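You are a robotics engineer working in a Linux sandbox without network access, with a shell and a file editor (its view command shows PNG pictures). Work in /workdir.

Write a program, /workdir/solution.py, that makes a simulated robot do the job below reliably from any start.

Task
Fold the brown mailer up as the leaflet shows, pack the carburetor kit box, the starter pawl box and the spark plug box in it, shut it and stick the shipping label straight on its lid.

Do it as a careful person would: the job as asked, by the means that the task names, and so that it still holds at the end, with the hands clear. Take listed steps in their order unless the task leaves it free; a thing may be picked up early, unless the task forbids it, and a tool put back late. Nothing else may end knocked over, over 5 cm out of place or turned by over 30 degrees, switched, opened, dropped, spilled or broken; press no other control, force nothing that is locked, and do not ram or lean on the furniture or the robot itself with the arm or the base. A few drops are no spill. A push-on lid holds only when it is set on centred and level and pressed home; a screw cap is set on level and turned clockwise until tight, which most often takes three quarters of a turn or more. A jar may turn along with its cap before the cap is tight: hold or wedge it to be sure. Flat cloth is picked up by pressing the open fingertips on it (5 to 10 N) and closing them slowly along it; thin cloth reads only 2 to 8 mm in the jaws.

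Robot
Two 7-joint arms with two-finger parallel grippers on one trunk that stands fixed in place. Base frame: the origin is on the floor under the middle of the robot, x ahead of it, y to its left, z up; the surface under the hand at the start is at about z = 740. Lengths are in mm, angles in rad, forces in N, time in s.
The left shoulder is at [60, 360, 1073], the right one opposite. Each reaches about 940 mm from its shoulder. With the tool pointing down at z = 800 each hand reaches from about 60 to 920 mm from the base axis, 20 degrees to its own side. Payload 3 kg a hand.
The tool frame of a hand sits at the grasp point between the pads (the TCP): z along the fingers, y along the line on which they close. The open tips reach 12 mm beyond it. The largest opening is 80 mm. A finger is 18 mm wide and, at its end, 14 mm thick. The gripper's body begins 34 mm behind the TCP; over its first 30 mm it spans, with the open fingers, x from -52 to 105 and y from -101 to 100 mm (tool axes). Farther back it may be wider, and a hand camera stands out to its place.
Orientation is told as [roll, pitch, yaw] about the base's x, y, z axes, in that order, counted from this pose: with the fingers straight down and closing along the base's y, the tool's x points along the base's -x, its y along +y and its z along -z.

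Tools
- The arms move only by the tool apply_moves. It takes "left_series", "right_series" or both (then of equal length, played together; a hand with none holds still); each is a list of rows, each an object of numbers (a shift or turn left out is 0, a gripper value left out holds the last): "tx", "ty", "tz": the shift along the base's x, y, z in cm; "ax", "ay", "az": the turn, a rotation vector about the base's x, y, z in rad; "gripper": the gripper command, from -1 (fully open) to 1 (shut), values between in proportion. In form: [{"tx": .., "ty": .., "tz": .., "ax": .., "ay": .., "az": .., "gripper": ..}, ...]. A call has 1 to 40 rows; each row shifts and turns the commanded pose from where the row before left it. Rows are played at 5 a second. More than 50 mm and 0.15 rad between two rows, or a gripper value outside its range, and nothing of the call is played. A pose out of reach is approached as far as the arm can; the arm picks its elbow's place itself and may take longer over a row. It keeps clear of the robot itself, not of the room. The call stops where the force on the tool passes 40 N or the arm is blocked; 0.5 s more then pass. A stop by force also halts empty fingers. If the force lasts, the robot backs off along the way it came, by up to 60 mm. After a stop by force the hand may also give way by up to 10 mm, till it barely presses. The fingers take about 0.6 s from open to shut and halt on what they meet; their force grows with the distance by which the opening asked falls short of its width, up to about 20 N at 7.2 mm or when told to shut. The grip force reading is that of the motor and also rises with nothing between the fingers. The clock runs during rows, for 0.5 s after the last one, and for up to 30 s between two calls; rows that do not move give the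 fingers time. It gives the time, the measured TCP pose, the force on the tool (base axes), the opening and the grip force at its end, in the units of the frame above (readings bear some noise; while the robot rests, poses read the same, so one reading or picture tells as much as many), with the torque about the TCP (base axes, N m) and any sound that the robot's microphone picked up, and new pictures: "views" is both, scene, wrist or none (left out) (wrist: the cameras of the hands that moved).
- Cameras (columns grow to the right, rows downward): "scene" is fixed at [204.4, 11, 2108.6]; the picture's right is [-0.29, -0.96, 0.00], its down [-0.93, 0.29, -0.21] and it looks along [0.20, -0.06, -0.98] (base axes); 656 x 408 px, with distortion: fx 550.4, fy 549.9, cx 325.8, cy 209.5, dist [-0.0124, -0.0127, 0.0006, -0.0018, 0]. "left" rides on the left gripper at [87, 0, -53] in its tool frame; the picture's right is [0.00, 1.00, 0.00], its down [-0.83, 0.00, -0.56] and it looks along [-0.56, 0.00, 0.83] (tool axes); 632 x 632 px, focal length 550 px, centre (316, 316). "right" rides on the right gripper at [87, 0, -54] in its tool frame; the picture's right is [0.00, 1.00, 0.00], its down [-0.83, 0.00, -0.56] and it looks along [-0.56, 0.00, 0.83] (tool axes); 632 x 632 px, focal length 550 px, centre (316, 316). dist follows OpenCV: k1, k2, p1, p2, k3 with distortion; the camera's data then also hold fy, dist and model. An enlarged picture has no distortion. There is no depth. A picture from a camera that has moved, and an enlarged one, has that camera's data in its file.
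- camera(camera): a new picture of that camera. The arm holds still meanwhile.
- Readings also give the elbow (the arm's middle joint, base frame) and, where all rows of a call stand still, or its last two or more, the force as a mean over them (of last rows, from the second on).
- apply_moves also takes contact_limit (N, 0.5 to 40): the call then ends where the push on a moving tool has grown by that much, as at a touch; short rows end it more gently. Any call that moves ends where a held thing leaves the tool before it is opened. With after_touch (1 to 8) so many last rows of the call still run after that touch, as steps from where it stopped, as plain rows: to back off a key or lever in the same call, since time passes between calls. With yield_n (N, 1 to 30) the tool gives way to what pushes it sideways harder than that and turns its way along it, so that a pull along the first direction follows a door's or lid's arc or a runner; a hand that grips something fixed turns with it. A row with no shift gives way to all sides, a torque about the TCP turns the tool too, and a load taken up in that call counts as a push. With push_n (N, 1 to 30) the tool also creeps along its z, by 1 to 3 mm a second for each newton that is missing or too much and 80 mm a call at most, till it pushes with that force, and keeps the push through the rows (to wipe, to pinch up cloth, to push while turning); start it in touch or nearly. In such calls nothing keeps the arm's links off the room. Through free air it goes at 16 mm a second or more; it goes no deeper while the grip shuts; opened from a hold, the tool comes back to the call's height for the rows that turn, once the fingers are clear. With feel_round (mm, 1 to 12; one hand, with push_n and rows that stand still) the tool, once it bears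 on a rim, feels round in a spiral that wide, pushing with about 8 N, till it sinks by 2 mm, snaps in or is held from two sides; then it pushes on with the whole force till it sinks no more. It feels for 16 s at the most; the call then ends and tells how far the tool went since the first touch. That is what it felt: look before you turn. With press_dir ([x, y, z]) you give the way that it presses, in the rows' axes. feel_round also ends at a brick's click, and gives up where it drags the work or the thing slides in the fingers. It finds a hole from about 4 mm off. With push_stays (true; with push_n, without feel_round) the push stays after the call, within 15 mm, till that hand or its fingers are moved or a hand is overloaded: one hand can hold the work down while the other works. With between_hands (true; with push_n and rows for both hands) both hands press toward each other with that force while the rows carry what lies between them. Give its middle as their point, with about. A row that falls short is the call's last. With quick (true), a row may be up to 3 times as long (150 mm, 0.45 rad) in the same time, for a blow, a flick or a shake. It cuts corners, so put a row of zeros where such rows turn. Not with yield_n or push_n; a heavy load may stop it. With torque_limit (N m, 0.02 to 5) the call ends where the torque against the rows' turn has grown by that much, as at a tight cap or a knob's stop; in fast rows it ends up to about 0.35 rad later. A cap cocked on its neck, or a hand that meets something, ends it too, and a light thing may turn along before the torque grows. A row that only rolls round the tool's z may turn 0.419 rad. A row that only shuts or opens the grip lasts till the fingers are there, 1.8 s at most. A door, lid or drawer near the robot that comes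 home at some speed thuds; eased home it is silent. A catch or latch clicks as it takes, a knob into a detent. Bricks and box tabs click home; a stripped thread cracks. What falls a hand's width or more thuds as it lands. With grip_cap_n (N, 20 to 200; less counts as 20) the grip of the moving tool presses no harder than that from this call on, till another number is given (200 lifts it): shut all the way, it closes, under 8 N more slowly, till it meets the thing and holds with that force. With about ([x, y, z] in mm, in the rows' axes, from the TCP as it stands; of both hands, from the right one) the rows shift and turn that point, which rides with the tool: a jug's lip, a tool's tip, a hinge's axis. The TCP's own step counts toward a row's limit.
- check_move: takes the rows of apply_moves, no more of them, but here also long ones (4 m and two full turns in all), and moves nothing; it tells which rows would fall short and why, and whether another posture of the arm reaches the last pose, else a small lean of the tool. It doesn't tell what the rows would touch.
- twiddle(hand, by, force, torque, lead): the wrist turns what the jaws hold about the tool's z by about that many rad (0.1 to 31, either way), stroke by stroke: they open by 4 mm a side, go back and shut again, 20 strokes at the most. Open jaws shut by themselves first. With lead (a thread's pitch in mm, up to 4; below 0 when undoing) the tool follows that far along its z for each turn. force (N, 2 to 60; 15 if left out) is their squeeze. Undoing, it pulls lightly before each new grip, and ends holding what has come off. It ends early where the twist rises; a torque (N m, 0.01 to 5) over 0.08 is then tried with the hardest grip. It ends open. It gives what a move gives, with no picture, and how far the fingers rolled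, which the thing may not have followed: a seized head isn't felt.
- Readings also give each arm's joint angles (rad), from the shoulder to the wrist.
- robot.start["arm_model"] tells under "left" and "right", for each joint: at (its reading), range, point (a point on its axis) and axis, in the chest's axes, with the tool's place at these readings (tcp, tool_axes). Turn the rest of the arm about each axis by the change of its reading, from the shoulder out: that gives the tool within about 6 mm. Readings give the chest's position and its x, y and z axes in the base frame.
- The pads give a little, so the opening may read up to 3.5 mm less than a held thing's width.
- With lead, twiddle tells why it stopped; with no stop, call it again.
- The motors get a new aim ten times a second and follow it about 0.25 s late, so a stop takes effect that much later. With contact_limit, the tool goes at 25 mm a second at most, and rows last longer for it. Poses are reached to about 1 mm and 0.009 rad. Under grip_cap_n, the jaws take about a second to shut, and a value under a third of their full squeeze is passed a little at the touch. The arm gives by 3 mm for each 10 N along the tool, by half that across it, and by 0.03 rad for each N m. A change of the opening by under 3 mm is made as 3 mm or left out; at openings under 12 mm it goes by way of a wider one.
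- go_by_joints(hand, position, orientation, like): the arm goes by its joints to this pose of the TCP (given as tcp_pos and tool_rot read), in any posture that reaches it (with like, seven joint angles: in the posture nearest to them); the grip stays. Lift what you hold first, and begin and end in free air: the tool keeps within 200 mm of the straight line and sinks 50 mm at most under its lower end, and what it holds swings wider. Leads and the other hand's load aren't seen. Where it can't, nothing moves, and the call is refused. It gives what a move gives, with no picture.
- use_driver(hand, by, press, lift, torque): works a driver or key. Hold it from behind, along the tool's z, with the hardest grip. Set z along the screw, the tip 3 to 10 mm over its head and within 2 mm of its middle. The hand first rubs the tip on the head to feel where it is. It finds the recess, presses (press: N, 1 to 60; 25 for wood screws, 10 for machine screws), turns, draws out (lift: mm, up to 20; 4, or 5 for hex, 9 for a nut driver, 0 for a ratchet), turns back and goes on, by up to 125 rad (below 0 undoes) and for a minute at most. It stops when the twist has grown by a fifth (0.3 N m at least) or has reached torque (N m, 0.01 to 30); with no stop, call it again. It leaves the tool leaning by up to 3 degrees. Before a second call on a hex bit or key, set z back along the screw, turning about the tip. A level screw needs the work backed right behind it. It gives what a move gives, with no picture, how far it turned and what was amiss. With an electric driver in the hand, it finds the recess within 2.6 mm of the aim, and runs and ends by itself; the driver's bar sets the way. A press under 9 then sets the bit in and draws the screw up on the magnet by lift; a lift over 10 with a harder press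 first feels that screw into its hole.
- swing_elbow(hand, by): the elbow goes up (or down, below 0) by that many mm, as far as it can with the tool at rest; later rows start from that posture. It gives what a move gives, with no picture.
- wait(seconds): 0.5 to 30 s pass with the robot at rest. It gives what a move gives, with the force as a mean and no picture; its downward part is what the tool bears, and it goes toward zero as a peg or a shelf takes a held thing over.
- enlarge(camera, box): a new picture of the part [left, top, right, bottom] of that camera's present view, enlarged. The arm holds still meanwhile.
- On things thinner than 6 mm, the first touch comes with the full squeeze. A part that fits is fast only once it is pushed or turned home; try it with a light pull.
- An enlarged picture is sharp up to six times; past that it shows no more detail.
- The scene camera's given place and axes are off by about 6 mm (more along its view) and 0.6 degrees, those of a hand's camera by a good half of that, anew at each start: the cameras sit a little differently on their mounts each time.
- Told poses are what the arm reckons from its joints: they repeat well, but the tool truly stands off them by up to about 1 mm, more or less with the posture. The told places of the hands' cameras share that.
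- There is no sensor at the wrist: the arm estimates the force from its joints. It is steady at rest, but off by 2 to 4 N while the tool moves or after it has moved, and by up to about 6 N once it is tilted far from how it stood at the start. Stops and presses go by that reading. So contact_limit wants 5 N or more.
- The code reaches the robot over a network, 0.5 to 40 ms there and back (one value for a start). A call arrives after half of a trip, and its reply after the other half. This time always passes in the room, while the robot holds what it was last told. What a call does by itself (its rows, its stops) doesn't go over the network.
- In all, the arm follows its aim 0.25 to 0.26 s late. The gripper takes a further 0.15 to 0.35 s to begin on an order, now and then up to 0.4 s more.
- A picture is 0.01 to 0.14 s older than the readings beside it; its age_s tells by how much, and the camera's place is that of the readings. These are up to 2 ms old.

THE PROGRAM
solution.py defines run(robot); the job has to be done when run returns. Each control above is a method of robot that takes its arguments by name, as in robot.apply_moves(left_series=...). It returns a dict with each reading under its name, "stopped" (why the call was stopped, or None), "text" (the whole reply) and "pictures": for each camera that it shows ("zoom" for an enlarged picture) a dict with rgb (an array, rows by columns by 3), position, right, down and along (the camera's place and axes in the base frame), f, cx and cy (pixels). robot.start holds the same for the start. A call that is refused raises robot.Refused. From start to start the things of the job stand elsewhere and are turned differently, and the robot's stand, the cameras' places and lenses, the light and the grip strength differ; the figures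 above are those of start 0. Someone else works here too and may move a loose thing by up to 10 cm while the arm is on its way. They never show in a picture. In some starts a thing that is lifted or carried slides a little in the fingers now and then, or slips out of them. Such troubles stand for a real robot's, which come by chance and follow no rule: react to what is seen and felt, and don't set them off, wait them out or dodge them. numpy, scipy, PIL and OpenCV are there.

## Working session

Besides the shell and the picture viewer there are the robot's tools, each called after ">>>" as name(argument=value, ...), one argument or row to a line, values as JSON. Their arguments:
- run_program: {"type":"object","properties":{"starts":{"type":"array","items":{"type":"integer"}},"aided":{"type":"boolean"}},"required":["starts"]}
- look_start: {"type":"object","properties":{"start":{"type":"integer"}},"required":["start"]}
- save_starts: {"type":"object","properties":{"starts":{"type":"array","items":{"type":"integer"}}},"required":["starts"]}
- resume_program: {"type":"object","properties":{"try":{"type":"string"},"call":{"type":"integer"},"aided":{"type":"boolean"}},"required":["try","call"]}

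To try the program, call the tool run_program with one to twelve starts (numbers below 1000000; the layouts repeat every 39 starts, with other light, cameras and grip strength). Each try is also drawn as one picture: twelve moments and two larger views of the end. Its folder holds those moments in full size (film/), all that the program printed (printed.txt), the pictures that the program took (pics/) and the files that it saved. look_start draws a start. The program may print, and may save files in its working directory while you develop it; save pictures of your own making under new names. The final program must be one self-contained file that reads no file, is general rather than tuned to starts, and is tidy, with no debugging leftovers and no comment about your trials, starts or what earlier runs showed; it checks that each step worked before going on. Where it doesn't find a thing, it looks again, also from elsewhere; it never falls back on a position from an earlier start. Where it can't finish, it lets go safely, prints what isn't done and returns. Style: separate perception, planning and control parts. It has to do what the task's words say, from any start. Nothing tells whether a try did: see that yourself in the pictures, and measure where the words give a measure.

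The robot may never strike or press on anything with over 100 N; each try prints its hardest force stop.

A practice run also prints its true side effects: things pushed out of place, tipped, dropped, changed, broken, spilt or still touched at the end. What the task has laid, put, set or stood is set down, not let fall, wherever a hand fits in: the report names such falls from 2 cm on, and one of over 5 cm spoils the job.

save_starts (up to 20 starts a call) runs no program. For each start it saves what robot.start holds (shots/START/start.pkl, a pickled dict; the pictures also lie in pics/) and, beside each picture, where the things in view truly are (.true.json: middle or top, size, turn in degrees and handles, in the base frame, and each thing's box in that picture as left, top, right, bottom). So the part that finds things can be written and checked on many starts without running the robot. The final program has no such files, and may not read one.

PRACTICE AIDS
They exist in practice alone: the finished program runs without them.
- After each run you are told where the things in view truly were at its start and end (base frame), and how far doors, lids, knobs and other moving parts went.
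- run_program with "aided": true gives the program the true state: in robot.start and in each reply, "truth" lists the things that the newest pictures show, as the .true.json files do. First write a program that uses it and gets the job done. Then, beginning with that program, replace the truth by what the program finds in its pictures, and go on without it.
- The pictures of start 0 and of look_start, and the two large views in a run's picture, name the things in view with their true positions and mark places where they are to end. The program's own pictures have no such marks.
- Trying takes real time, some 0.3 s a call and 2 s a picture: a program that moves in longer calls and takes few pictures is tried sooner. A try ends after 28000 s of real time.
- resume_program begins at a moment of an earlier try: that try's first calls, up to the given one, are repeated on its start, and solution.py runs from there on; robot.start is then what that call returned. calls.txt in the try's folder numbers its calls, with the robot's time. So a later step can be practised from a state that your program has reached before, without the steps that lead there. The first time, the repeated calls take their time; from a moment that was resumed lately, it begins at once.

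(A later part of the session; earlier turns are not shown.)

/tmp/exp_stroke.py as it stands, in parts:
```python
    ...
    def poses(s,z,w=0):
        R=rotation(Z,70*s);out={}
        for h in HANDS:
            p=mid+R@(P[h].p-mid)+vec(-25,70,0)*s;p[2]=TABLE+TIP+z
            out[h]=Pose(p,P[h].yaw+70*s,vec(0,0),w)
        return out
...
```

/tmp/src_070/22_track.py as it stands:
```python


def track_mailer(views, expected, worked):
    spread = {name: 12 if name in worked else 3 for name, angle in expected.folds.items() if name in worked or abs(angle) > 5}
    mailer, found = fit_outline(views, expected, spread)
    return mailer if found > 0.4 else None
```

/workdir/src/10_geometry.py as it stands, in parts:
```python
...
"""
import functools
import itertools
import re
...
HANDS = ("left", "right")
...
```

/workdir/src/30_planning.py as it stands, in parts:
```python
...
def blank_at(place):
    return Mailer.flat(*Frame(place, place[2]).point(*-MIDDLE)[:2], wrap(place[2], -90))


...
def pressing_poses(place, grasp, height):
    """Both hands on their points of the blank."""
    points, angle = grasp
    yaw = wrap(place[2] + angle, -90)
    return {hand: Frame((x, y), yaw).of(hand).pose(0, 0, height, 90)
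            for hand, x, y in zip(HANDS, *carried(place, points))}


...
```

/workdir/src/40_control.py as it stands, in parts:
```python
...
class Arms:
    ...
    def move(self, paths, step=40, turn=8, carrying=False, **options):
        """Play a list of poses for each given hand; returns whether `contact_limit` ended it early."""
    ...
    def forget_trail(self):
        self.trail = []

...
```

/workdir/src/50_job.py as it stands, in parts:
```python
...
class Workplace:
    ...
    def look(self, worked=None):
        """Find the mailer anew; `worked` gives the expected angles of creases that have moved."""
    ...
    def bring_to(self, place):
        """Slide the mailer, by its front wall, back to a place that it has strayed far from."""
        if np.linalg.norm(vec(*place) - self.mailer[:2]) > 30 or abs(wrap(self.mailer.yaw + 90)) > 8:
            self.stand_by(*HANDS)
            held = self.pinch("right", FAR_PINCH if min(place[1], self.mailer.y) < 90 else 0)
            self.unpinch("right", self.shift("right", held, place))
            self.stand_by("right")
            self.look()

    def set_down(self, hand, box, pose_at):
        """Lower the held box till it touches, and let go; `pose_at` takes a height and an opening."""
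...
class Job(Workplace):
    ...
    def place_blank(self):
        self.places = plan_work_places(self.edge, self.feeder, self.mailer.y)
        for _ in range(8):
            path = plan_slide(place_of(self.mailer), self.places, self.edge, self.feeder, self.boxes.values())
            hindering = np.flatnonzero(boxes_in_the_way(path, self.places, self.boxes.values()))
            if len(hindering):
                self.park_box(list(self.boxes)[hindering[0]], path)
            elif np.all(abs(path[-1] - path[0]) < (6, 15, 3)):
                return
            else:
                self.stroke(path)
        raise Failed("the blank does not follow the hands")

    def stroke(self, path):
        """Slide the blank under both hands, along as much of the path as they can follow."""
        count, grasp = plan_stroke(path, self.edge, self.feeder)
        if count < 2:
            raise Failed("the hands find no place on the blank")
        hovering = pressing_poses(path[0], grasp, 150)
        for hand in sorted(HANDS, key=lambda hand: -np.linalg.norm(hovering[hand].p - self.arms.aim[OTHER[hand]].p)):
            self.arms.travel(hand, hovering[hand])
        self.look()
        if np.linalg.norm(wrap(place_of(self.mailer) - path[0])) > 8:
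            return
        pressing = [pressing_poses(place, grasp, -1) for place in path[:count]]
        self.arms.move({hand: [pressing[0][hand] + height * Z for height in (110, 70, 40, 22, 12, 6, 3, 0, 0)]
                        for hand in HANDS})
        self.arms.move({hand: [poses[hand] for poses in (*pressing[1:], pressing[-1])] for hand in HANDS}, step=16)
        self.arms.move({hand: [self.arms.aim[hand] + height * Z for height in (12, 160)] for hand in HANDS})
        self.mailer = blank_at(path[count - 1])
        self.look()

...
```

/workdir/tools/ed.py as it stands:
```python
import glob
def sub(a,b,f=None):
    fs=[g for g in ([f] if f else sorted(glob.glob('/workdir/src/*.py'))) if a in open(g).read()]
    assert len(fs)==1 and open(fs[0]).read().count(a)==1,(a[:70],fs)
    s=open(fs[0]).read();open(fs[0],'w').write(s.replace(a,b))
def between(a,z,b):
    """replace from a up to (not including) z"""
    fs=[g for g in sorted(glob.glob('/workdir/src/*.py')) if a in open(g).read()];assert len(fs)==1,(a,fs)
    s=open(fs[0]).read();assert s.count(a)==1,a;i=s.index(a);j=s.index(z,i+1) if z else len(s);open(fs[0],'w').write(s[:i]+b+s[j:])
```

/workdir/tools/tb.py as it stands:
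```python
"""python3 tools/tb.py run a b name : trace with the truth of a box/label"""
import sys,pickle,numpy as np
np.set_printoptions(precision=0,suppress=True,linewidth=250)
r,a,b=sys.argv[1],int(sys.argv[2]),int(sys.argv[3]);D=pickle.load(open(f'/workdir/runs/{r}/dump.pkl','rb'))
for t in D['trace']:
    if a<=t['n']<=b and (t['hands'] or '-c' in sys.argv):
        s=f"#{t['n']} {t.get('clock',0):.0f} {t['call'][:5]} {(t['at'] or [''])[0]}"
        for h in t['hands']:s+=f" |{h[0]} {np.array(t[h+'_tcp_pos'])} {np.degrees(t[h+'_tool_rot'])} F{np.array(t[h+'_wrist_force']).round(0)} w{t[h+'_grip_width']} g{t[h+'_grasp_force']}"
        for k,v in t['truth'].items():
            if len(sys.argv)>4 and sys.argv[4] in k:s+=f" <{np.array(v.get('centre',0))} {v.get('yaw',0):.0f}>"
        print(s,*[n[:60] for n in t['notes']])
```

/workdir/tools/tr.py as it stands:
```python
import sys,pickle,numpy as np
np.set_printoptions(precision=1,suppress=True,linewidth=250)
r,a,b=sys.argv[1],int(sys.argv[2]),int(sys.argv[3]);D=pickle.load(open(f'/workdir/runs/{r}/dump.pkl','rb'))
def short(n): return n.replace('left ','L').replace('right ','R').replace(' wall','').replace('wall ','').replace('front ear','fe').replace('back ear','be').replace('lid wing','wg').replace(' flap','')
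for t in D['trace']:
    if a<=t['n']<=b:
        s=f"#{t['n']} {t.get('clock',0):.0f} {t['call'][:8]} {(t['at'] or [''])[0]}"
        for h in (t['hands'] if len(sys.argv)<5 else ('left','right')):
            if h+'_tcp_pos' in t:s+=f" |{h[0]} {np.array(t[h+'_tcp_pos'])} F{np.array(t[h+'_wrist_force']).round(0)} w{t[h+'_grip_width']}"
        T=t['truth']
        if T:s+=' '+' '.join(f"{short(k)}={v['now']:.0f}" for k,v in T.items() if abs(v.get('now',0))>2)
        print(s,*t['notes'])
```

```bash
cd /workdir && cat > /tmp/e6.py <<'E'
import sys; sys.path.insert(0,'tools')
from ed import *
between('''        pressing = [pressing_poses(place, grasp, -1)''','''        self.look()

    # ---- the small boxes''','''        pressing = [pressing_poses(place, grasp, 0.5) for place in path[:count]]
        self.arms.move({hand: [pressing[0][hand] + height * Z for height in (110, 70, 40, 22, 12, 6, 3, 0, 0)]
                        for hand in HANDS})
        with contextlib.suppress(Blocked):                # where the card catches, the stroke ends early
            self.arms.move({hand: [poses[hand] for poses in (*pressing[1:], pressing[-1])] for hand in HANDS}, step=7)
        gaps = [sum(np.linalg.norm(poses[hand].p - self.arms.aim[hand].p) for hand in HANDS) for poses in pressing]
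        self.arms.move({hand: [self.arms.aim[hand] + height * Z for height in (12, 160)] for hand in HANDS})
        self.arms.forget_trail()
        self.mailer = blank_at(path[np.argmin(gaps)])
''')
sub('''        for _ in range(8):
            path = plan_slide''','''        for _ in range(12):
            path = plan_slide''')
sub('import functools\n','import contextlib\nimport functools\n')
E
python3 /tmp/e6.py; python3 tools/tr.py 073_start14 520 585 | cut -c1-260; sed -n '/--- 16/,$p' runs/073_start14/log.txt | cut -c1-220
```

```text
#520 797 go_by_jo pinch_flap:2178 |l [602.8  -0.  992.1] F[-1. -1.  1.] w49.9 Rtop=84 Rfe=90 Router=90 Rinner=95 Rwg=86 front=90 back=90 lid=-27 Lwg=85
#521 0 enlarge confirm:1716 Rtop=84 Rfe=90 Router=90 Rinner=95 Rwg=86 front=90 back=90 lid=-27 Lwg=85
#522 0 camera confirm:1716 Rtop=84 Rfe=90 Router=90 Rinner=95 Rwg=86 front=90 back=90 lid=-27 Lwg=85
#523 0 camera confirm:1716 Rtop=84 Rfe=90 Router=90 Rinner=95 Rwg=86 front=90 back=90 lid=-27 Lwg=85
#524 799 apply_mo pinch_flap:2180 |l [575.2   1.  945. ] F[-0. -1.  1.] w49.9 Rtop=84 Rfe=90 Router=90 Rinner=95 lid=-27 Lwg=85 Rwg=86 front=90 back=90
#525 802 apply_mo pinch_flap:2181 |l [575.    1.  945.3] F[-0. -1.  1.] w2.8 Rtop=84 Rfe=90 tuck=-2 Router=90 Rinner=95 lid=-28 Lwg=85 Rwg=86 front=90 back=90
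#526 806 apply_mo fold_flap:2223 |l [538.    1.5 913.8] F[ 7. -1. 10.] w2.8 Rtop=84 Rfe=90 tuck=108 Router=90 Rinner=95 Lwg=85 lid=-40 Rwg=86 front=90 back=91
#527 810 wait fold_flap:2225 Rtop=84 Rfe=90 tuck=108 Router=90 Rinner=95 Lwg=85 lid=-40 Rwg=86 front=90 back=91
#528 812 apply_mo fold_flap:2226 |l [537.    2.1 940.9] F[2. 2. 4.] w2.8 Rtop=84 Rfe=90 tuck=65 Router=90 Rinner=95 Lwg=85 lid=-31 Rwg=86 front=90 back=91
#529 816 apply_mo fold_flap:2228 |l [506.8  -6.8 983.8] F[ 1.  1. -1.] w35.6 Rtop=84 Rfe=90 Router=90 Rinner=95 tuck=62 Rwg=86 front=90 Lwg=85 lid=-29 back=91
#530 0 enlarge look:1696 Rtop=84 Router=90 Rinner=95 tuck=62 Rwg=86 front=90 Lwg=85 lid=-29 back=91 Ltop=79
#531 0 camera look:1696 Rtop=84 Router=90 Rinner=95 tuck=62 Rbe=90 Rwg=86 front=90 Lwg=85 lid=-29 back=91
#532 0 camera look:1696 Rtop=84 Router=90 Rinner=95 tuck=62 Rbe=90 Rwg=86 front=90 Lwg=85 lid=-29 back=91
#533 817 apply_mo tuck_in:2236 |l [505.9  -7.3 984.2] F[ 2.  1. -1.] w59.8 Rtop=84 Router=90 Rinner=95 tuck=62 Rbe=90 Rwg=86 front=90 Lwg=85 lid=-29 back=91
#534 819 go_by_jo tuck_in:2236 |l [521.9 -18.2 993.8] F[-1. -0. -1.] w59.8 Rtop=84 Router=90 Rinner=95 tuck=62 Rbe=90 Rwg=86 front=90 lid=-29 Lwg=85 back=91
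#535 820 go_by_jo tuck_in:2236 |l [548.1 -27.5 998. ] F[-1. -1.  2.] w59.8 Rtop=84 Router=90 Rinner=95 tuck=62 Rbe=90 Rwg=86 front=90 lid=-29 back=91 Lwg=85
#536 822 go_by_jo tuck_in:2236 |l [602.7 -29.2 975.2] F[-0. -1.  1.] w59.8 Rtop=84 Router=90 Rinner=95 Rbe=90 tuck=62 Rwg=86 front=90 lid=-29 back=91 Lwg=85
#537 823 go_by_jo tuck_in:2236 |l [588.8 -28.9 954.1] F[-2. -2.  1.] w59.8 Rtop=84 Router=90 Rinner=95 tuck=62 Rbe=90 Rwg=86 lid=-29 front=90 Lwg=85 back=91
#538 826 apply_mo tuck_in:2239 |l [515.2 -27.5 922.9] F[ 2. -2.  6.] w37.2 tuck=113 Rtop=84 Router=90 Rinner=95 lid=-11 Rbe=90 Rwg=86 Lwg=85 front=90 back=91
#539 831 apply_mo tuck_in:2241 |l [401.7 -25.2 835.5] F[-1.  0.  2.] w42.5 tuck=118 Rtop=84 Rwg=89 lid=68 Router=90 Rinner=95 front=90 Rbe=90 Lwg=89 Ltop=79
#540 832 apply_mo tuck_in:2245 |l [401.2 -24.9 835.7] F[0. 2. 2.] w55.8 tuck=104 Rtop=84 Rwg=88 lid=65 Router=90 Rinner=95 front=89 Rbe=90 Lwg=88 Ltop=79 STOP stopped in row 3 (right hand): the force on the tool passed its limit at 40 N (the readings are from 
#541 834 apply_mo back_off:1851 |l [401.9 -24.9 834.8] F[-1. -1.  0.] w42.5 tuck=110 Rtop=84 Rwg=89 lid=69 Router=90 Rinner=95 front=90 Rbe=90 Lwg=89 Ltop=79
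#542 839 apply_mo back_off:1851 |l [514.6 -27.5 920. ] F[-2. -0.  1.] w35.6 Rtop=84 Router=90 Rwg=87 Rinner=95 lid=37 tuck=69 Rbe=90 Lwg=87 front=90 back=90
#543 842 apply_mo back_off:1851 |l [588.3 -28.8 952.7] F[-2. -2. -1.] w59.8 Rtop=84 Router=90 Rwg=87 Rinner=95 Rbe=90 front=90 tuck=69 lid=37 back=90 Lwg=87
#544 844 apply_mo let_go:1831 |r [ 411.2 -151.1  812.8] F[ 0. -2. -0.] w63.9 Rtop=84 Router=90 Rwg=87 Rinner=95 Rbe=90 front=90 tuck=69 lid=37 back=90 Lwg=87
#545 845 apply_mo let_go:1833 |r [ 410.6 -195.   867.9] F[ 0. -1. -3.] w63.9 Rwg=87 Rtop=84 Router=90 Rinner=95 lid=37 Rbe=90 tuck=69 Lwg=87 front=90 back=90
#546 847 apply_mo let_go:1831 |l [588.5 -28.5 952.7] F[-2. -1. -0.] w79.7 Rwg=87 Rtop=84 Router=90 Rinner=95 lid=37 Rbe=90 tuck=69 Lwg=87 front=90 back=90
#547 848 apply_mo withdraw:1838 |r [ 409.5 -195.   930. ] F[-1. -0. -0.] w63.9 Rwg=87 lid=37 Rtop=84 tuck=69 Router=90 Rinner=95 Lwg=87 back=90 Rbe=90 Ltop=79
#548 850 go_by_jo go_round:1751 |r [ 439.4 -306.6  930.2] F[-0. -2. -2.] w63.9 lid=37 tuck=69 Lwg=87 back=90 Rwg=87 Ltop=79 Rtop=84 Rbe=90 Router=90
#549 851 go_by_jo go_round:1751 |r [ 487.1 -291.7  927.4] F[ 0. -0. -1.] w63.9 lid=37 tuck=69 Lwg=87 Rwg=87 back=90 Rtop=84 Ltop=79 Router=90 Rbe=90
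#550 852 apply_mo withdraw:1838 |l [588.7 -28.6 968. ] F[-3. -1. -1.] w79.7 lid=37 tuck=69 Rwg=87 Lwg=87 Rtop=84 back=90 Ltop=79 Router=90 Rbe=90
#551 853 go_by_jo go_round:1751 |l [589.3  98.1 968. ] F[ 1. -3.  1.] w79.7 Lwg=87 Rwg=87 Rtop=84 lid=37 Ltop=79 Router=90 Rbe=90 Rinner=95 tuck=69
#552 855 go_by_jo go_round:1751 |l [588.5 224.1 968.1] F[-1. -2. -0.] w79.7 Rwg=87 Rtop=84 Router=90 Rbe=90 Rinner=95 Lwg=87 Ltop=79 lid=37 tuck=69
#553 857 go_by_jo go_round:1751 |l [469.1 210.3 927. ] F[0. 0. 0.] w79.7 Lwg=87 Rwg=87 Ltop=79 Rtop=84 Louter=90 Router=90 Rbe=90 Rinner=95 tuck=69
#554 0 camera look_again:1704 Lwg=87 Rwg=87 Ltop=79 Rtop=84 Louter=90 Router=90 Rbe=90 Rinner=95 tuck=69 lid=37 back=90
#555 0 enlarge look_again:1704 Lwg=87 Rwg=87 Ltop=79 Rtop=84 Louter=90 Router=90 Linner=100 Rbe=90 Rinner=95 tuck=69 lid=37
#556 0 camera look_again:1704 Lwg=87 Rwg=87 Ltop=79 Rtop=84 Louter=90 Router=90 Linner=100 Rinner=95 Rfe=90 tuck=69 lid=37 back=90
#557 0 camera look_again:1704 Lwg=87 Rwg=87 Ltop=79 Rtop=84 Louter=90 Router=90 Linner=100 Rinner=95 Rfe=90 tuck=69 lid=37 back=90
#558 864 apply_mo hold_rim:2212 |r [ 487.1 -291.6  927.3] F[ 1. -1.  0.] w39.7 Lwg=87 Rwg=87 Ltop=79 Rtop=84 Louter=90 Router=90 Linner=100 Rinner=95 Rfe=90 tuck=69 lid=37 back=90
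#559 866 go_by_jo hold_rim:2212 |r [ 450.7 -217.3  889.7] F[-0. -1.  0.] w39.7 Rwg=87 Rtop=84 Router=90 Rinner=95 Rfe=90 tuck=69 Lwg=87 lid=37 Ltop=79 Louter=90 Linner=100 front=90 back=90
#560 867 go_by_jo hold_rim:2212 |r [ 426.1 -168.4  863.6] F[-1.  0. -0.] w39.7 Rwg=87 Rtop=84 Rfe=90 Router=90 Rinner=95 tuck=69 lid=37 front=90 Lwg=87 back=90 Ltop=79 Louter=90 Linner=100
#561 0 enlarge confirm:1716 Rwg=87 Rtop=84 Rfe=90 Router=90 Rinner=95 tuck=69 lid=37 front=90 Lwg=87 back=90 Ltop=79 Louter=90 Linner=100
#562 0 camera confirm:1716 Rwg=87 Rtop=84 Rfe=90 Router=90 Rinner=95 tuck=69 lid=37 front=90 Lwg=87 back=90 Ltop=79 Louter=90 Linner=100
#563 0 camera confirm:1716 Rwg=87 Rtop=84 Rfe=90 Router=90 Rinner=95 tuck=69 lid=37 front=90 Lwg=87 back=90 Ltop=79 Louter=90
#564 869 apply_mo hold_rim:2214 |r [ 437.3 -148.3  823.8] F[ 0. -0. -0.] w39.7 Rtop=84 Rwg=87 Rfe=90 Router=90 Rinner=95 lid=37 front=90 tuck=69 back=90 Lwg=87 Ltop=79 Linner=100
#565 871 apply_mo hold_rim:2215 |r [ 437.2 -148.5  813.5] F[-2. -2. 18.] w39.7 Rtop=84 Rfe=90 Rwg=87 Router=90 Rinner=95 front=90 lid=37 tuck=69 back=90 Lwg=87 Ltop=79 Linner=100
#566 872 apply_mo hold_rim:2215 |r [ 437.1 -149.2  813.1] F[ 1. -2. 15.] w39.7 Rtop=84 Rfe=90 Rwg=87 Router=90 Rinner=95 front=90 lid=37 tuck=69 back=90 Lwg=87 Ltop=79 Linner=100
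#567 873 apply_mo tuck_in:2236 |l [469.4 210.3 927.1] F[-1. -1. -0.] w65.7 Rtop=84 Rfe=90 Rwg=87 Router=90 Rinner=95 front=90 lid=37 tuck=69 back=90 Lwg=87 Ltop=79 Linner=100
#568 876 go_by_jo tuck_in:2236 |l [460.4 102.5 945.8] F[-1. -0.  0.] w65.7 Rtop=84 Rfe=90 Rwg=87 Router=90 Rinner=95 Lwg=87 front=90 lid=37 tuck=69 back=90 Ltop=79 Louter=90
#569 877 go_by_jo tuck_in:2236 |l [451.2 -23.  968.3] F[-1.  1.  1.] w65.7 Rtop=84 Rfe=90 Rwg=87 Router=90 Rinner=95 tuck=69 lid=37 front=90 back=90 Lwg=87 Ltop=79 Linner=100
#570 878 go_by_jo tuck_in:2236 |l [453.6 -22.6 927.9] F[-1. -0.  1.] w65.7 Rtop=84 Rfe=90 Rwg=87 tuck=69 Router=90 Rinner=95 lid=37 Lwg=87 front=90 Ltop=79 back=90 Linner=100
#571 880 apply_mo tuck_in:2239 |l [449.1 -22.9 875.3] F[-2. -1.  2.] w44.0 tuck=111 Rtop=84 Rwg=88 Rfe=90 Router=90 lid=46 Rinner=95 Lwg=88 Ltop=79 front=90 Linner=100 back=89
#572 882 apply_mo tuck_in:2241 |l [429.4 -22.  835.4] F[-4.  0.  2.] w41.2 tuck=114 Rtop=84 Rwg=89 Rfe=90 lid=70 Router=90 Rinner=95 front=90 Lwg=89 Ltop=79 Lfe=90 Linner=100
#573 884 apply_mo tuck_in:2245 |l [408.5 -21.  827.5] F[ 0. -1.  2.] w56.4 Rtop=84 tuck=98 Rwg=89 Rfe=90 Router=90 Rinner=95 front=89 lid=81 Lwg=89 Lfe=90 Ltop=79 Linner=100
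#574 885 apply_mo shut_lid:2256 |l [406.4 -21.1 824.7] F[ 1. -1.  2.] w56.4 Rtop=84 Rwg=89 Rfe=90 tuck=94 Router=90 Rinner=95 front=89 lid=86 Lfe=90 Lwg=89 Ltop=79 Linner=100
#575 886 apply_mo shut_lid:2257 |l [406.1 -21.4 817.9] F[ 1. -1.  4.] w56.4 Rtop=84 Rfe=90 tuck=90 front=89 Rwg=89 Router=90 Rinner=95 lid=90 Lfe=90 Ltop=79 Lwg=89 Linner=100
#576 888 apply_mo shut_lid:2258 |l [405.4 -20.6 891.9] F[-1. -2. -1.] w56.4 Rtop=84 Rfe=90 Rwg=89 Router=90 Rinner=95 lid=90 tuck=90 front=89 Ltop=79 Lfe=90 Lwg=89 back=91
#577 889 apply_mo shut_lid:2259 |r [ 435.8 -149.2  886.2] F[ 0. -1. -2.] w39.7 Rtop=84 lid=90 Rwg=89 Rfe=90 Router=90 Rinner=95 tuck=90 front=89 Ltop=79 Lfe=90 Lwg=89 Linner=100
#578 891 go_by_jo stand_by:1746 |l [437.8  95.3 909.4] F[ 0. -1.  0.] w56.4 Rtop=84 Rwg=89 Ltop=79 Rfe=90 Router=90 Rinner=95 lid=90 Lwg=89 Lfe=90 Louter=90 Linner=100 tuck=90
#579 893 go_by_jo stand_by:1746 |l [470.4 212.4 926.9] F[-1. -1. -1.] w56.4 Rtop=84 Rwg=89 Rfe=90 Router=90 Rinner=95 lid=90 tuck=90 front=89 back=91 Ltop=79 Louter=90 Lwg=89
#580 895 go_by_jo stand_by:1746 |r [ 486.8 -290.2  927.4] F[ 1. -1. -0.] w39.7 Ltop=79 Rtop=84 Louter=90 Router=90 Lwg=89 Linner=100 Lfe=90 Rwg=89 Rinner=95 Rfe=90 lid=90 back=91
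#581 0 enlarge look:1696 Ltop=79 Rtop=84 Louter=90 Router=90 Lwg=89 Linner=100 Lfe=90 Rwg=89 Rinner=95 Rfe=90 lid=90 back=91
#582 0 camera look:1696 Ltop=79 Rtop=84 Louter=90 Router=90 Lwg=89 Linner=100 Lfe=90 Rwg=89 Rinner=95 Rfe=90 lid=90 back=91 tuck=90
#583 0 camera look:1696 Ltop=79 Rtop=84 Louter=90 Router=90 Lwg=89 Linner=100 Lfe=90 Rwg=89 Rinner=95 Rfe=90 lid=90 back=91 tuck=90 front=89
#584 897 apply_mo take_label:2269 |r [ 487.5 -289.2  927.3] F[ 1.  0. -0.] w79.7 Ltop=79 Rtop=84 Louter=90 Router=90 Lwg=89 Linner=100 Rwg=89 Lfe=90 Rinner=95 Rfe=90 lid=90 back=91 tuck=90 front=89
#585 898 go_by_jo take_label:2269 |r [ 499.7 -440.   981.6] F[1. 2. 3.] w79.7 Ltop=79 Louter=90 Lwg=89 Linner=100 Lfe=90 lid=90 tuck=90 front=89 back=91 Rtop=84 Rwg=89 Router=90 Rinner=95 Rfe=90
#506 780s --- 16 fold the tuck flap
#512 785s true 438.7 -40.5 -91.1 front=89 back=90 lid=-27 Rfe=90 Rbe=88 Router=90 Rtop=84 Rinner=95 Rwg=86 Lfe=86 Lbe=86 Louter=89 Ltop=79 Linner=91 Lwg=85 | miss [-0.4  0.6 -0.2] {'back': 6, 'lid': -9, 'Ltop': 5, 'Lwg':
#523 797s true 438.7 -40.5 -91.1 front=90 back=90 lid=-27 Rfe=90 Rbe=88 Router=90 Rtop=84 Rinner=95 Rwg=86 Lfe=86 Lbe=86 Louter=89 Ltop=84 Linner=91 Lwg=85 | miss [-0.2  0.7  0. ] {'back': 5, 'lid': -8, 'Lwg': 5}
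#532 816s true 438.3 -40.5 -90.6 front=90 back=91 lid=-29 tuck=62 Rfe=90 Rbe=90 Router=90 Rtop=84 Rinner=95 Rwg=86 Lfe=86 Lbe=86 Louter=89 Ltop=79 Linner=91 Lwg=85 | miss [ 0.4 -0.  -0.5] {'back': 4, 'lid': -7, 'Ltop': 5
#532 816s --- 17 shut the lid
#540 832s ['tuck_in:2245'] STOP stopped in row 3 (right hand): the force on the tool passed its limit at 40 N (the readings are from after the stop); the commanded pose is now the me
#540 832s FAILED stopped in row 3 (right hand): the force on the tool passed its limit at 40 N (the readings are from after the stop); the commanded pose is now the measured one
#557 857s true 466.7 -39.0 -92.3 front=92 back=90 lid=37 tuck=69 Rfe=90 Rbe=90 Router=90 Rtop=84 Rinner=95 Rwg=87 Lfe=86 Lbe=86 Louter=90 Ltop=79 Linner=100 Lwg=87 | miss [-0.9  0.4  0.3] {'Router': 4, 'Louter': 9, 'Ltop
#557 857s --- 17 shut the lid
#563 867s true 466.7 -39.0 -92.3 front=90 back=90 lid=37 tuck=69 Rfe=90 Rbe=88 Router=90 Rtop=84 Rinner=95 Rwg=87 Lfe=85 Lbe=86 Louter=90 Ltop=79 Linner=100 Lwg=87 | miss [-1.1  0.3  0.2] {'Router': 4, 'Louter': 9, 'Ltop
#583 895s true 466.7 -39.0 -92.3 front=89 back=91 lid=90 tuck=90 Rfe=90 Rbe=88 Router=90 Rtop=84 Rinner=95 Rwg=89 Lfe=90 Lbe=86 Louter=90 Ltop=79 Linner=100 Lwg=89 | miss [-0.9  0.8  0.2] {'lid': -5, 'Rwg': -3, 'Lfe': -5
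#583 895s --- 18 lay the label on the lid
#592 906s print take_label [1.04, 1.5, -0.5, 0.0] true [2.4 0.5 0. ] 0.0
#597 917s print take_label [0.08, -23.63, 3.18, 2.0] true [  2.1  17.  100. ] 0.0
#604 923s true 466.7 -39.0 -92.3 front=89 back=91 lid=90 tuck=90 Rfe=90 Rbe=88 Router=90 Rtop=84 Rinner=95 Rwg=89 Lfe=90 Lbe=86 Louter=90 Ltop=79 Linner=100 Lwg=89 | miss [-1.3  1.7  0. ] {'lid': -6, 'Rwg': -3, 'Lfe': -5
#609 929s print show_label [0.69, 2.5, 0.5, 0.0] true [ 2.2  0.5 -4.9] 0.1
#612 929s true 466.7 -39.0 -92.3 front=89 back=91 lid=90 tuck=90 Rfe=90 Rbe=88 Router=90 Rtop=84 Rinner=95 Rwg=89 Lfe=90 Lbe=86 Louter=90 Ltop=79 Linner=100 Lwg=89 | miss [-2.   0.2  0. ] {'lid': -6, 'Rwg': -3, 'Lfe': -5
#621 948s --- 19 press the label on
#639 972s true 464.7 -39.0 -92.3 front=89 back=91 lid=91 tuck=88 Rfe=90 Rbe=88 Router=90 Rtop=84 Rinner=95 Rwg=89 Lfe=90 Lbe=86 Louter=90 Ltop=79 Linner=100 Lwg=89 | miss [-0.6  1.3  0.2] {'lid': -7, 'Rwg': -3, 'Lfe': -4
#639 972s print label_offset [1.02, -2.0, -7.0, 0.0] true [-1.5 -6.4 -2. ] 0.1
```

```bash
cd /workdir && python3 tools/tr.py 073_start14 516 541 b | grep -v -E "camera|enlarge" | cut -c1-140; for s in 25 32 7; do n=$(grep -- '--- 17' runs/073_start$s/log.txt | head -1 | sed 's/#\([0-9]*\).*/\1/'); python3 tools/tr.py 073_start$s $((n+5)) $((n+11)) b | cut -c1-140; done
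```

```text
#516 792 apply_mo pinch_flap:2178 |l [469.1 210.6 928. ] F[ 0. -1. -0.] w49.9 |r [ 410.9 -151.2  813.9] F[-0. -2. 16.] w39.7 Rtop=84 Rfe=90 
#517 793 go_by_jo pinch_flap:2178 |l [516.4 160.4 960. ] F[ 0. -1. -0.] w49.9 |r [ 411.  -151.   813.4] F[-1. -3. 17.] w39.7 Rtop=84 Rfe=90 
#518 795 go_by_jo pinch_flap:2178 |l [562.9 110.5 992.5] F[-2. -1. -1.] w49.9 |r [ 411.1 -150.9  813.2] F[-2. -3. 18.] w39.7 Rtop=84 Rfe=90 
#519 796 go_by_jo pinch_flap:2178 |l [ 582.1   90.3 1005.7] F[-3. -1.  0.] w49.9 |r [ 411.1 -151.5  813.2] F[-1. -2. 18.] w39.7 Rtop=84 Rfe=
#520 797 go_by_jo pinch_flap:2178 |l [602.8  -0.  992.1] F[-1. -1.  1.] w49.9 |r [ 411.1 -151.   813.1] F[ 0. -3. 19.] w39.7 Rtop=84 Rfe=90 
#524 799 apply_mo pinch_flap:2180 |l [575.2   1.  945. ] F[-0. -1.  1.] w49.9 |r [ 411.1 -150.8  813.1] F[-0. -5. 18.] w39.7 Rtop=84 Rfe=90 
#525 802 apply_mo pinch_flap:2181 |l [575.    1.  945.3] F[-0. -1.  1.] w2.8 |r [ 411.1 -150.8  813.1] F[-0. -4. 18.] w39.7 Rtop=84 Rfe=90 t
#526 806 apply_mo fold_flap:2223 |l [538.    1.5 913.8] F[ 7. -1. 10.] w2.8 |r [ 411.1 -150.9  813. ] F[ 0. -4. 18.] w39.7 Rtop=84 Rfe=90 tu
#527 810 wait fold_flap:2225 |l [538.    1.6 913.7] F[ 7. -2. 10.] w2.8 |r [ 411.1 -150.9  813. ] F[-0. -4. 18.] w39.7 Rtop=84 Rfe=90 tuck=1
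#528 812 apply_mo fold_flap:2226 |l [537.    2.1 940.9] F[2. 2. 4.] w2.8 |r [ 411.1 -151.1  812.9] F[-0. -5. 17.] w39.7 Rtop=84 Rfe=90 tuck=
#529 816 apply_mo fold_flap:2228 |l [506.8  -6.8 983.8] F[ 1.  1. -1.] w35.6 |r [ 411.  -151.   813.1] F[ 0. -4. 17.] w39.7 Rtop=84 Rfe=90 R
#533 817 apply_mo tuck_in:2236 |l [505.9  -7.3 984.2] F[ 2.  1. -1.] w59.8 |r [ 411.  -150.9  813.1] F[-0. -5. 17.] w39.7 Rtop=84 Router=90 
#534 819 go_by_jo tuck_in:2236 |l [521.9 -18.2 993.8] F[-1. -0. -1.] w59.8 |r [ 411.  -151.   813.1] F[-1. -5. 18.] w39.7 Rtop=84 Router=90 
#535 820 go_by_jo tuck_in:2236 |l [548.1 -27.5 998. ] F[-1. -1.  2.] w59.8 |r [ 411.  -151.   813.1] F[-0. -5. 16.] w39.7 Rtop=84 Router=90 
#536 822 go_by_jo tuck_in:2236 |l [602.7 -29.2 975.2] F[-0. -1.  1.] w59.8 |r [ 411.  -151.   813.1] F[-1. -4. 18.] w39.7 Rtop=84 Router=90 
#537 823 go_by_jo tuck_in:2236 |l [588.8 -28.9 954.1] F[-2. -2.  1.] w59.8 |r [ 411.  -151.   813.1] F[-0. -5. 17.] w39.7 Rtop=84 Router=90 
#538 826 apply_mo tuck_in:2239 |l [515.2 -27.5 922.9] F[ 2. -2.  6.] w37.2 |r [ 411.  -151.2  813.1] F[ 1. -3. 18.] w39.7 tuck=113 Rtop=84 R
#539 831 apply_mo tuck_in:2241 |l [401.7 -25.2 835.5] F[-1.  0.  2.] w42.5 |r [ 411.  -151.2  812.9] F[ 1. -3. 17.] w39.7 tuck=118 Rtop=84 R
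#540 832 apply_mo tuck_in:2245 |l [401.2 -24.9 835.7] F[0. 2. 2.] w55.8 |r [ 410.8 -151.3  812.8] F[ 1. -2. -0.] w39.7 tuck=104 Rtop=84 Rwg=
#541 834 apply_mo back_off:1851 |l [401.9 -24.9 834.8] F[-1. -1.  0.] w42.5 |r [ 411.1 -150.9  812.9] F[ 1. -1. -1.] w39.7 tuck=110 Rtop=84 
#495 776 go_by_jo tuck_in:2236 |l [612.9  10.9 959.9] F[-1.  1.  1.] w58.8 |r [ 441.9 -113.1  812. ] F[-0. -3. 18.] w39.9 Rtop=89 Router=90 
#496 779 apply_mo tuck_in:2239 |l [538.6  11.7 922.1] F[-1.  0.  5.] w37.2 |r [ 441.9 -113.1  812. ] F[-1. -2. 18.] w39.9 tuck=115 Rtop=89 R
#497 784 apply_mo tuck_in:2241 |l [429.3  13.8 836.1] F[-2.  0.  4.] w41.1 |r [ 441.9 -113.4  811.7] F[-1. -2. 18.] w39.9 tuck=118 Rtop=89 R
#498 786 apply_mo tuck_in:2245 |l [410.1  13.6 828. ] F[2. 1. 2.] w56.4 |r [ 442.1 -113.4  811.5] F[-1. -3. 18.] w39.9 Rtop=89 tuck=98 Rwg=8
#499 787 apply_mo shut_lid:2256 |l [407.2  13.7 824.7] F[-0.  1.  2.] w56.1 |r [ 442.1 -113.5  811.5] F[-1. -3. 18.] w39.9 Rtop=89 Rwg=89 tu
#500 788 apply_mo shut_lid:2257 |l [407.6  14.2 817.6] F[-0.  1.  3.] w56.1 |r [ 442.1 -113.4  811.5] F[-0. -2. 17.] w39.9 Rtop=89 Rwg=89 tu
#501 789 apply_mo shut_lid:2258 |l [408.   14.  892.1] F[-1.  2.  1.] w56.1 |r [ 442.1 -113.3  811.5] F[-1. -2. 17.] w39.9 Rtop=89 Rwg=89 Ro
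#530 817 go_by_jo tuck_in:2236 |l [585.  -26.5 956.8] F[1. 2. 2.] w59.0 |r [ 410.8 -152.9  811.3] F[-1. -1. 18.] w39.8 Rtop=87 Router=90 Rin
#531 820 apply_mo tuck_in:2239 |l [510.7 -25.6 922.3] F[1. 1. 6.] w37.4 |r [ 410.8 -153.   811.2] F[ 0. -0. 15.] w39.8 tuck=112 Rtop=87 Rout
#532 825 apply_mo tuck_in:2241 |l [400.5 -24.  835.4] F[ 2. -1.  3.] w42.6 |r [ 410.9 -153.   811.1] F[-4. -4. 22.] w39.8 tuck=118 Rtop=87 R
#533 827 apply_mo tuck_in:2245 |l [379.3 -24.3 827. ] F[2. 0. 2.] w55.9 |r [ 410.9 -153.1  811. ] F[-0. -1. 17.] w39.8 Rtop=87 tuck=98 Rwg=8
#534 828 apply_mo shut_lid:2256 |l [376.7 -24.1 823.9] F[1. 2. 2.] w55.9 |r [ 410.9 -153.1  811. ] F[-0. -1. 16.] w39.8 Rtop=87 Rwg=89 tuck=
#535 829 apply_mo shut_lid:2257 |l [376.6 -24.1 817.3] F[0. 0. 4.] w55.6 |r [ 410.9 -153.1  811. ] F[ 0.  0. 15.] w39.8 Rtop=87 tuck=89 Rout
#536 832 apply_mo shut_lid:2258 |l [377.7 -24.9 891.9] F[-0.  1.  1.] w55.6 |r [ 410.9 -153.1  810.9] F[-0. -1. 16.] w39.8 Rtop=87 Router=90
#480 748 go_by_jo tuck_in:2236 |l [586.7  26.8 966.7] F[-3. -1.  2.] w58.9 |r [428.3 -88.8 813.3] F[-2. -1. 18.] w39.7 Rtop=85 tuck=62 Route
#481 751 apply_mo tuck_in:2239 |l [515.1  30.6 919.7] F[-2. -2.  6.] w38.3 |r [428.3 -88.7 813.3] F[-2. -1. 18.] w39.7 tuck=114 Rtop=85 Rout
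#482 756 apply_mo tuck_in:2241 |l [422.9  36.2 835.1] F[-3.  0.  6.] w42.0 |r [428.3 -88.8 813.3] F[-2. -1. 17.] w40.0 tuck=118 Rtop=85 Rwg=
#483 758 apply_mo tuck_in:2245 |l [402.9  37.  827.4] F[ 2. -1.  4.] w56.3 |r [427.9 -88.3 812.3] F[-2. -2. 17.] w40.0 Rtop=85 tuck=98 Rwg=8
#484 759 apply_mo shut_lid:2256 |l [399.8  37.4 825.4] F[ 0. -2.  2.] w56.3 |r [428.3 -88.6 812.2] F[-2. -0. 18.] w40.0 Rtop=85 tuck=94 Rwg=
#485 760 apply_mo shut_lid:2257 |l [400.   37.3 818. ] F[-1. -1.  4.] w56.3 |r [428.6 -88.6 812.3] F[-1. -0. 18.] w39.7 Rtop=85 tuck=89 fron
#486 762 apply_mo shut_lid:2258 |l [400.3  37.9 891.9] F[-1. -0.  2.] w56.0 |r [428.6 -88.7 812.2] F[-1.  0. 18.] w39.7 Rtop=85 Router=90 Rw
```

```bash
cd /workdir && python3 tools/tb.py 073_start14 55 62 box | cut -c1-200;python3 tools/tb.py 073_start14 388 398 starter | cut -c1-200; python3 tools/tb.py 073_start32 35 40 box | cut -c1-230; python3 tools/tb.py 073_start7 311 335 carb | cut -c1-200; grep -c "left the tool" runs/071_start*/log.txt; grep "left the tool" runs/071_start*/log.txt | grep -v lock_side | cut -c1-120
```

```text
#57 77 apply pick_box:1967 |l [545. 274. 790.] [  0.   0. -97.] F[ 0. -2. -1.] w39.7 g0.1 <[443. 360. 748.] -28> <[547. 274. 751.] -97>
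#58 78 apply pick_box:1968 |l [545. 274. 762.] [  0.   0. -97.] F[-1.  0.  1.] w39.7 g0.1 <[443. 360. 748.] -28> <[547. 274. 751.] -97>
#59 80 apply pick_box:1969 |l [545. 274. 762.] [  0.   0. -97.] F[-1.  0.  1.] w22.9 g38.4 <[443. 360. 748.] -28> <[545. 275. 751.] -97>
#60 82 apply pick_box:1972 |l [545. 274. 847.] [  0.   0. -97.] F[ 0.  0. -1.] w13.0 g0.0 <[443. 360. 748.] -28> <[543. 274. 751.] -95> STOP stopped in row 5 (left hand): the held thing left the t
#61 83 apply let_go:1831 |r [ 510. -390.  982.] [-0.  0. 90.] F[-0. -1.  2.] w80.0 g0.1 <[443. 360. 748.] -28> <[543. 274. 751.] -95>
#62 85 apply let_go:1831 |l [545. 274. 847.] [  0.   0. -97.] F[-1.  0. -1.] w40.3 g0.0 <[443. 360. 748.] -28> <[543. 274. 751.] -95>
#388 618 go_by go_round:1751 |l [441. 163. 890.] [  6.   1. -14.] F[ 0. -1.  0.] w58.3 g0.0 <[443. 360. 748.] -28>
#389 621 go_by go_round:1751 |l [444. 360. 885.] [  0.   0. -29.] F[-0. -1. -1.] w58.3 g0.0 <[443. 360. 748.] -28>
#392 623 apply pick_box:1967 |l [442. 358. 785.] [  0.   0. -28.] F[-1. -2. -0.] w58.3 g0.1 <[443. 360. 748.] -28>
#393 624 apply pick_box:1968 |l [442. 358. 756.] [  0.   0. -28.] F[ 0. -1.  0.] w58.3 g0.1 <[443. 360. 748.] -28>
#394 626 apply pick_box:1969 |l [442. 358. 756.] [  0.   0. -28.] F[ 0. -1.  0.] w39.4 g30.7 <[442. 358. 749.] -28>
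#395 628 apply pick_box:1972 |l [442. 358. 862.] [  0.   0. -28.] F[-0. -2. -1.] w39.4 g30.1 <[442. 358. 854.] -28>
#396 630 go_by go_round:1751 |l [441. 253. 861.] [ -3.  -1. -21.] F[-1. -2. -0.] w39.4 g30.8 <[440. 252. 853.] -21>
#397 631 go_by go_round:1751 |l [444. 192. 862.] [ -4.  -1. -17.] F[-0. -2.  1.] w33.8 g0.0 <[444. 206. 748.] -14> heard: thud STOP stopped (left hand): the held thing left the tool; the 
#398 633 apply let_go:1831 |r [ 487. -291.  927.] [ 0. -6. 90.] F[ 1. -0.  0.] w53.9 g0.1 <[444. 206. 748.] -14>
#36 51 apply pick_box:1967 |l [504. 284. 790.] [ 0. -0. 21.] F[ 0. -0.  1.] w40.0 g0.1 <[755. 308. 748.] 87> <[594. 364. 748.] 164> <[504. 284. 751.] 21>
#37 53 apply pick_box:1968 |l [504. 284. 762.] [ 0. -0. 21.] F[1. 1. 2.] w40.0 g0.1 <[755. 308. 748.] 87> <[594. 364. 748.] 164> <[504. 284. 751.] 21>
#38 55 apply pick_box:1969 |l [504. 284. 762.] [ 0. -0. 21.] F[1. 1. 2.] w23.4 g22.7 <[755. 308. 748.] 87> <[594. 364. 748.] 164> <[504. 284. 751.] 21>
#39 56 apply pick_box:1972 |l [504. 285. 838.] [ 0. -0. 21.] F[-0.  1.  1.] w13.5 g0.1 <[755. 308. 748.] 87> <[594. 364. 748.] 164> <[505. 284. 751.] 21> STOP stopped in row 4 (left hand): the held thing left the t
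#40 58 apply let_go:1831 |r [ 510. -390.  982.] [ 0.  0. 90.] F[0. 1. 2.] w80.1 g0.1 <[755. 308. 748.] 87> <[594. 364. 748.] 164> <[505. 284. 751.] 21>
#312 521 apply pick_box:1967 |l [699. 343. 784.] [  0.   0. -78.] F[-2. -1.  2.] w65.8 g0.0 <[698. 345. 748.] 102>
#313 523 apply pick_box:1968 |l [699. 343. 756.] [  0.   0. -78.] F[-0. -1.  2.] w65.8 g0.0 <[698. 345. 748.] 102>
#314 525 apply pick_box:1969 |l [698. 343. 756.] [  0.   0. -78.] F[0. 0. 2.] w47.6 g20.9 <[698. 345. 749.] 102>
#315 527 apply pick_box:1972 |l [698. 343. 848.] [  0.   0. -78.] F[-2. -2. -0.] w41.8 g0.0 <[699. 347. 748.] 101> STOP stopped in row 5 (left hand): the held thing left the t
#316 528 apply let_go:1831 |l [698. 343. 848.] [  0.   0. -78.] F[-1. -2. -1.] w65.8 g0.1 <[699. 347. 748.] 101>
#317 530 apply let_go:1833 |l [697. 343. 918.] [  0.   0. -78.] F[-1. -1. -1.] w65.8 g0.0 <[699. 347. 748.] 101>
#318 532 apply let_go:1831 |r [ 476. -231.  927.] [ 0. -6. 90.] F[-0.  1.  0.] w53.4 g0.0 <[699. 347. 748.] 101>
#319 532 apply withdraw:1838 |l [698. 343. 933.] [  0.   0. -78.] F[-1. -1.  2.] w65.8 g0.0 <[699. 347. 748.] 101>
#320 534 go_by go_round:1751 |l [484. 343. 928.] [  0.  -6. -90.] F[ 0. -0.  1.] w65.8 g0.0 <[699. 347. 748.] 101>
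#321 536 go_by go_round:1751 |l [484. 271. 927.] [  0.  -6. -90.] F[-2. -1.  1.] w65.8 g0.1 <[699. 347. 748.] 101>
#322 536 apply withdraw:1838 |r [ 476. -232.  942.] [ 0. -6. 90.] F[-1. -1.  0.] w53.4 g0.1 <[699. 347. 748.] 101>
#323 537 go_by go_round:1751 |r [ 476. -232.  928.] [ 0. -6. 90.] F[-1. -0.  1.] w53.4 g0.2 <[699. 347. 748.] 101>
#328 539 go_by go_round:1751 |l [484. 343. 927.] [  0.  -6. -90.] F[ 0. -3.  1.] w65.8 g0.1 <[699. 347. 748.] 101>
#329 540 go_by go_round:1751 |l [576. 344. 909.] [ -1.  -4. -85.] F[-3. -1.  1.] w65.8 g0.0 <[699. 347. 748.] 101>
#330 542 go_by go_round:1751 |l [699. 343. 885.] [ -0.   0. -78.] F[-4.  1. -0.] w65.8 g0.1 <[699. 347. 748.] 101>
#333 543 apply pick_box:1967 |l [700. 345. 784.] [  0.   0. -79.] F[-1. -1.  1.] w65.8 g0.0 <[699. 347. 748.] 101>
#334 545 apply pick_box:1968 |l [699. 345. 756.] [  0.   0. -79.] F[-2. -1.  2.] w65.8 g0.0 <[699. 347. 748.] 101>
#335 547 apply pick_box:1969 |l [699. 345. 756.] [  0.   0. -79.] F[-2. -1.  2.] w47.6 g22.0 <[699. 347. 749.] 101>
runs/071_start14/log.txt:2
runs/071_start19/log.txt:2
runs/071_start2/log.txt:4
runs/071_start20/log.txt:2
runs/071_start23/log.txt:5
runs/071_start24/log.txt:2
runs/071_start25/log.txt:2
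runs/071_start27/log.txt:2
runs/071_start32/log.txt:2
runs/071_start34/log.txt:2
runs/071_start35/log.txt:2
runs/071_start7/log.txt:5
runs/071_start2/log.txt:#42 58s ['go_round:1669'] STOP stopped (left hand): the held thing left the tool; the commanded 
runs/071_start2/log.txt:#42 58s FAILED stopped (left hand): the held thing left the tool; the commanded pose is now the 
runs/071_start23/log.txt:#353 590s ['set_down:1720'] STOP stopped in row 9 (left hand): the held thing left the tool; th
runs/071_start23/log.txt:#382 629s ['go_round:1669'] heard: thud STOP stopped (left hand): the held thing left the tool;
runs/071_start23/log.txt:#382 629s FAILED stopped (left hand): the held thing left the tool; the commanded pose is now t
runs/071_start7/log.txt:#43 59s ['go_round:1669'] STOP stopped (left hand): the held thing left the tool; the commanded 
runs/071_start7/log.txt:#43 59s FAILED stopped (left hand): the held thing left the tool; the commanded pose is now the 
runs/071_start7/log.txt:#96 124s ['pick_box:1893'] STOP stopped in row 4 (left hand): the held thing left the tool; the 
```

```bash
cd /workdir && for s in 14 25 32 7; do echo == $s; sed -n '/--- 17/,$p' runs/073_start$s/log.txt | sed 's/front=.*|/|/' | cut -c1-200 | tail -9; done; grep -n "def track_mailer" -A60 src/22_track.py
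```

```text
== 14
#583 895s --- 18 lay the label on the lid
#592 906s print take_label [1.04, 1.5, -0.5, 0.0] true [2.4 0.5 0. ] 0.0
#597 917s print take_label [0.08, -23.63, 3.18, 2.0] true [  2.1  17.  100. ] 0.0
#604 923s true 466.7 -39.0 -92.3 | miss [-1.3  1.7  0. ] {'lid': -6, 'Rwg': -3, 'Lfe': -5, 'Louter': 9, 'Ltop': 6, 'Linner': -10, 'Lwg': 16}
#609 929s print show_label [0.69, 2.5, 0.5, 0.0] true [ 2.2  0.5 -4.9] 0.1
#612 929s true 466.7 -39.0 -92.3 | miss [-2.   0.2  0. ] {'lid': -6, 'Rwg': -3, 'Lfe': -5, 'Louter': 9, 'Ltop': 6, 'Linner': -10, 'Lwg': 16}
#621 948s --- 19 press the label on
#639 972s true 464.7 -39.0 -92.3 | miss [-0.6  1.3  0.2] {'lid': -7, 'Rwg': -3, 'Lfe': -4, 'Louter': 10, 'Ltop': 6, 'Linner': -10, 'Lwg': 16}
#639 972s print label_offset [1.02, -2.0, -7.0, 0.0] true [-1.5 -6.4 -2. ] 0.1
== 25
#508 796s --- 18 lay the label on the lid
#518 807s print take_label [1.09, 0.5, 1.0, 0.0] true [-0.2 -1.   0. ] 0.5
#523 816s print take_label [0.12, -23.76, 4.26, 3.0] true [ -0.1  17.  101. ] 0.5
#530 821s true 466.3 -1.0 -90.6 | miss [ 0.5 -0.2 -0.3] {'Rtop': -3, 'Lfe': -4, 'Ltop': 4, 'Linner': -6}
#535 827s print show_label [0.82, -3.0, -1.0, 0.0] true [-0.3 -1.4 -5.4] -0.2
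#538 827s true 466.3 -1.0 -90.6 | miss [-0.6  0.9 -0. ] {'Rtop': -3, 'Lfe': -4, 'Ltop': 4, 'Linner': -6}
#547 846s --- 19 press the label on
#565 870s true 456.3 -2.0 -91.1 | miss [ 0.9  0.1 -0.1] {'Rtop': -3, 'Lfe': -4, 'Ltop': 4, 'Linner': -6}
#565 870s print label_offset [1.19, 3.01, 0.45, -1.0] true [ 3.1 -0.7 -2. ] 0.2
== 32
#553 846s print take_label [1.11, 1.0, -0.5, 0.0] true [0.6 1.  0. ] 0.5
#558 856s print take_label [0.14, -25.28, 16.06, 1.0] true [-0.5 15.  97. ] 0.5
#560 858s REFUSED go_by_joints right [ 437.7 -245.6  948.9] it found no way there; nothing moved
#566 862s true 437.3 -40.3 -90.6 | miss [-0.1 -0.9 -0.4] {'Ltop': 6, 'Linner': -8}
#571 869s print show_label [0.63, -3.5, 1.5, 0.0] true [-1.   0.5 -4. ] -0.0
#574 869s true 437.3 -40.3 -90.6 | miss [-0.1  0.1 -0. ] {'Ltop': 6, 'Linner': -8}
#583 889s --- 19 press the label on
#601 914s true 430.7 -40.3 -90.6 | miss [ 0.8 -0.2 -0.5] {'Ltop': 6, 'Linner': -8}
#601 914s print label_offset [0.9, 2.96, -2.55, -1.0] true [ 3.5 -2.  -2. ] 0.1
== 7
#493 769s --- 18 lay the label on the lid
#503 781s print take_label [1.18, -1.0, 0.5, 0.0] true [ 1.1 -0.7  0. ] 0.5
#508 790s print take_label [0.13, -24.18, 4.66, 2.0] true [  0.9  18.6 100. ] 0.5
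#515 796s true 446.0 28.0 -85.4 | miss [0.5 1.  0. ] {'Ltop': 5, 'Linner': -8}
#519 801s print show_label [0.86, 3.0, 0.5, 0.0] true [ 1.5  1.3 -5.5] 0.6
#522 801s true 446.0 28.0 -85.4 | miss [-0.9 -0.5  0.2] {'Ltop': 5, 'Linner': -8}
#531 820s --- 19 press the label on
#549 844s true 439.0 26.0 -86.0 | miss [5.9 2.1 0.1] {'front': -3, 'back': -4, 'lid': -4, 'Ltop': 5, 'Linner': -8}
#549 844s print label_offset [1.23, -2.5, -5.5, 0.0] true [-2.2 -6.2 -2. ] -0.1
215:def track_mailer(views, expected, doubtful):
216-    """The mailer as the views show it, or None; the `doubtful` creases may be far from their expected angles."""
217-    def fitted(guess, *reaches):
218-        spread = {crease: 12 if crease in doubtful else 3 for crease, angle in guess.folds.items() if abs(angle) > 5}
219-        return fit_outline(views, guess, spread, reaches=(*reaches, 9, 5, 3))
220-
221-    silhouettes = Silhouettes(views, expected.frame.origin)
222-    fit = fitted(expected)
223-    for _ in range(2):
224-        if fit.share < 0.6:
225-            guesses = (fit.mailer, silhouettes.best_place(expected._replace(folds=fit.mailer.folds)))
226-            fit = max(fit, *(fitted(guess, 18) for guess in guesses), key=lambda other: other.support)
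227-        placed = fit.share >= 0.6
228-        for options in FOLD_OPTIONS:
229-            if not options[0].keys().isdisjoint(doubtful):
230-                others = [fitted(fit.mailer.folded(folds)) for folds in silhouettes.other_folds(fit, options)]
231-                fit = max([fit, *others], key=lambda other: other.support + silhouettes.score(other.mailer) / 4
232-                          + 6 * (other is fit))
233-        if placed:
234-            break
235-    return fit.mailer if fit.share > 0.45 else None
```

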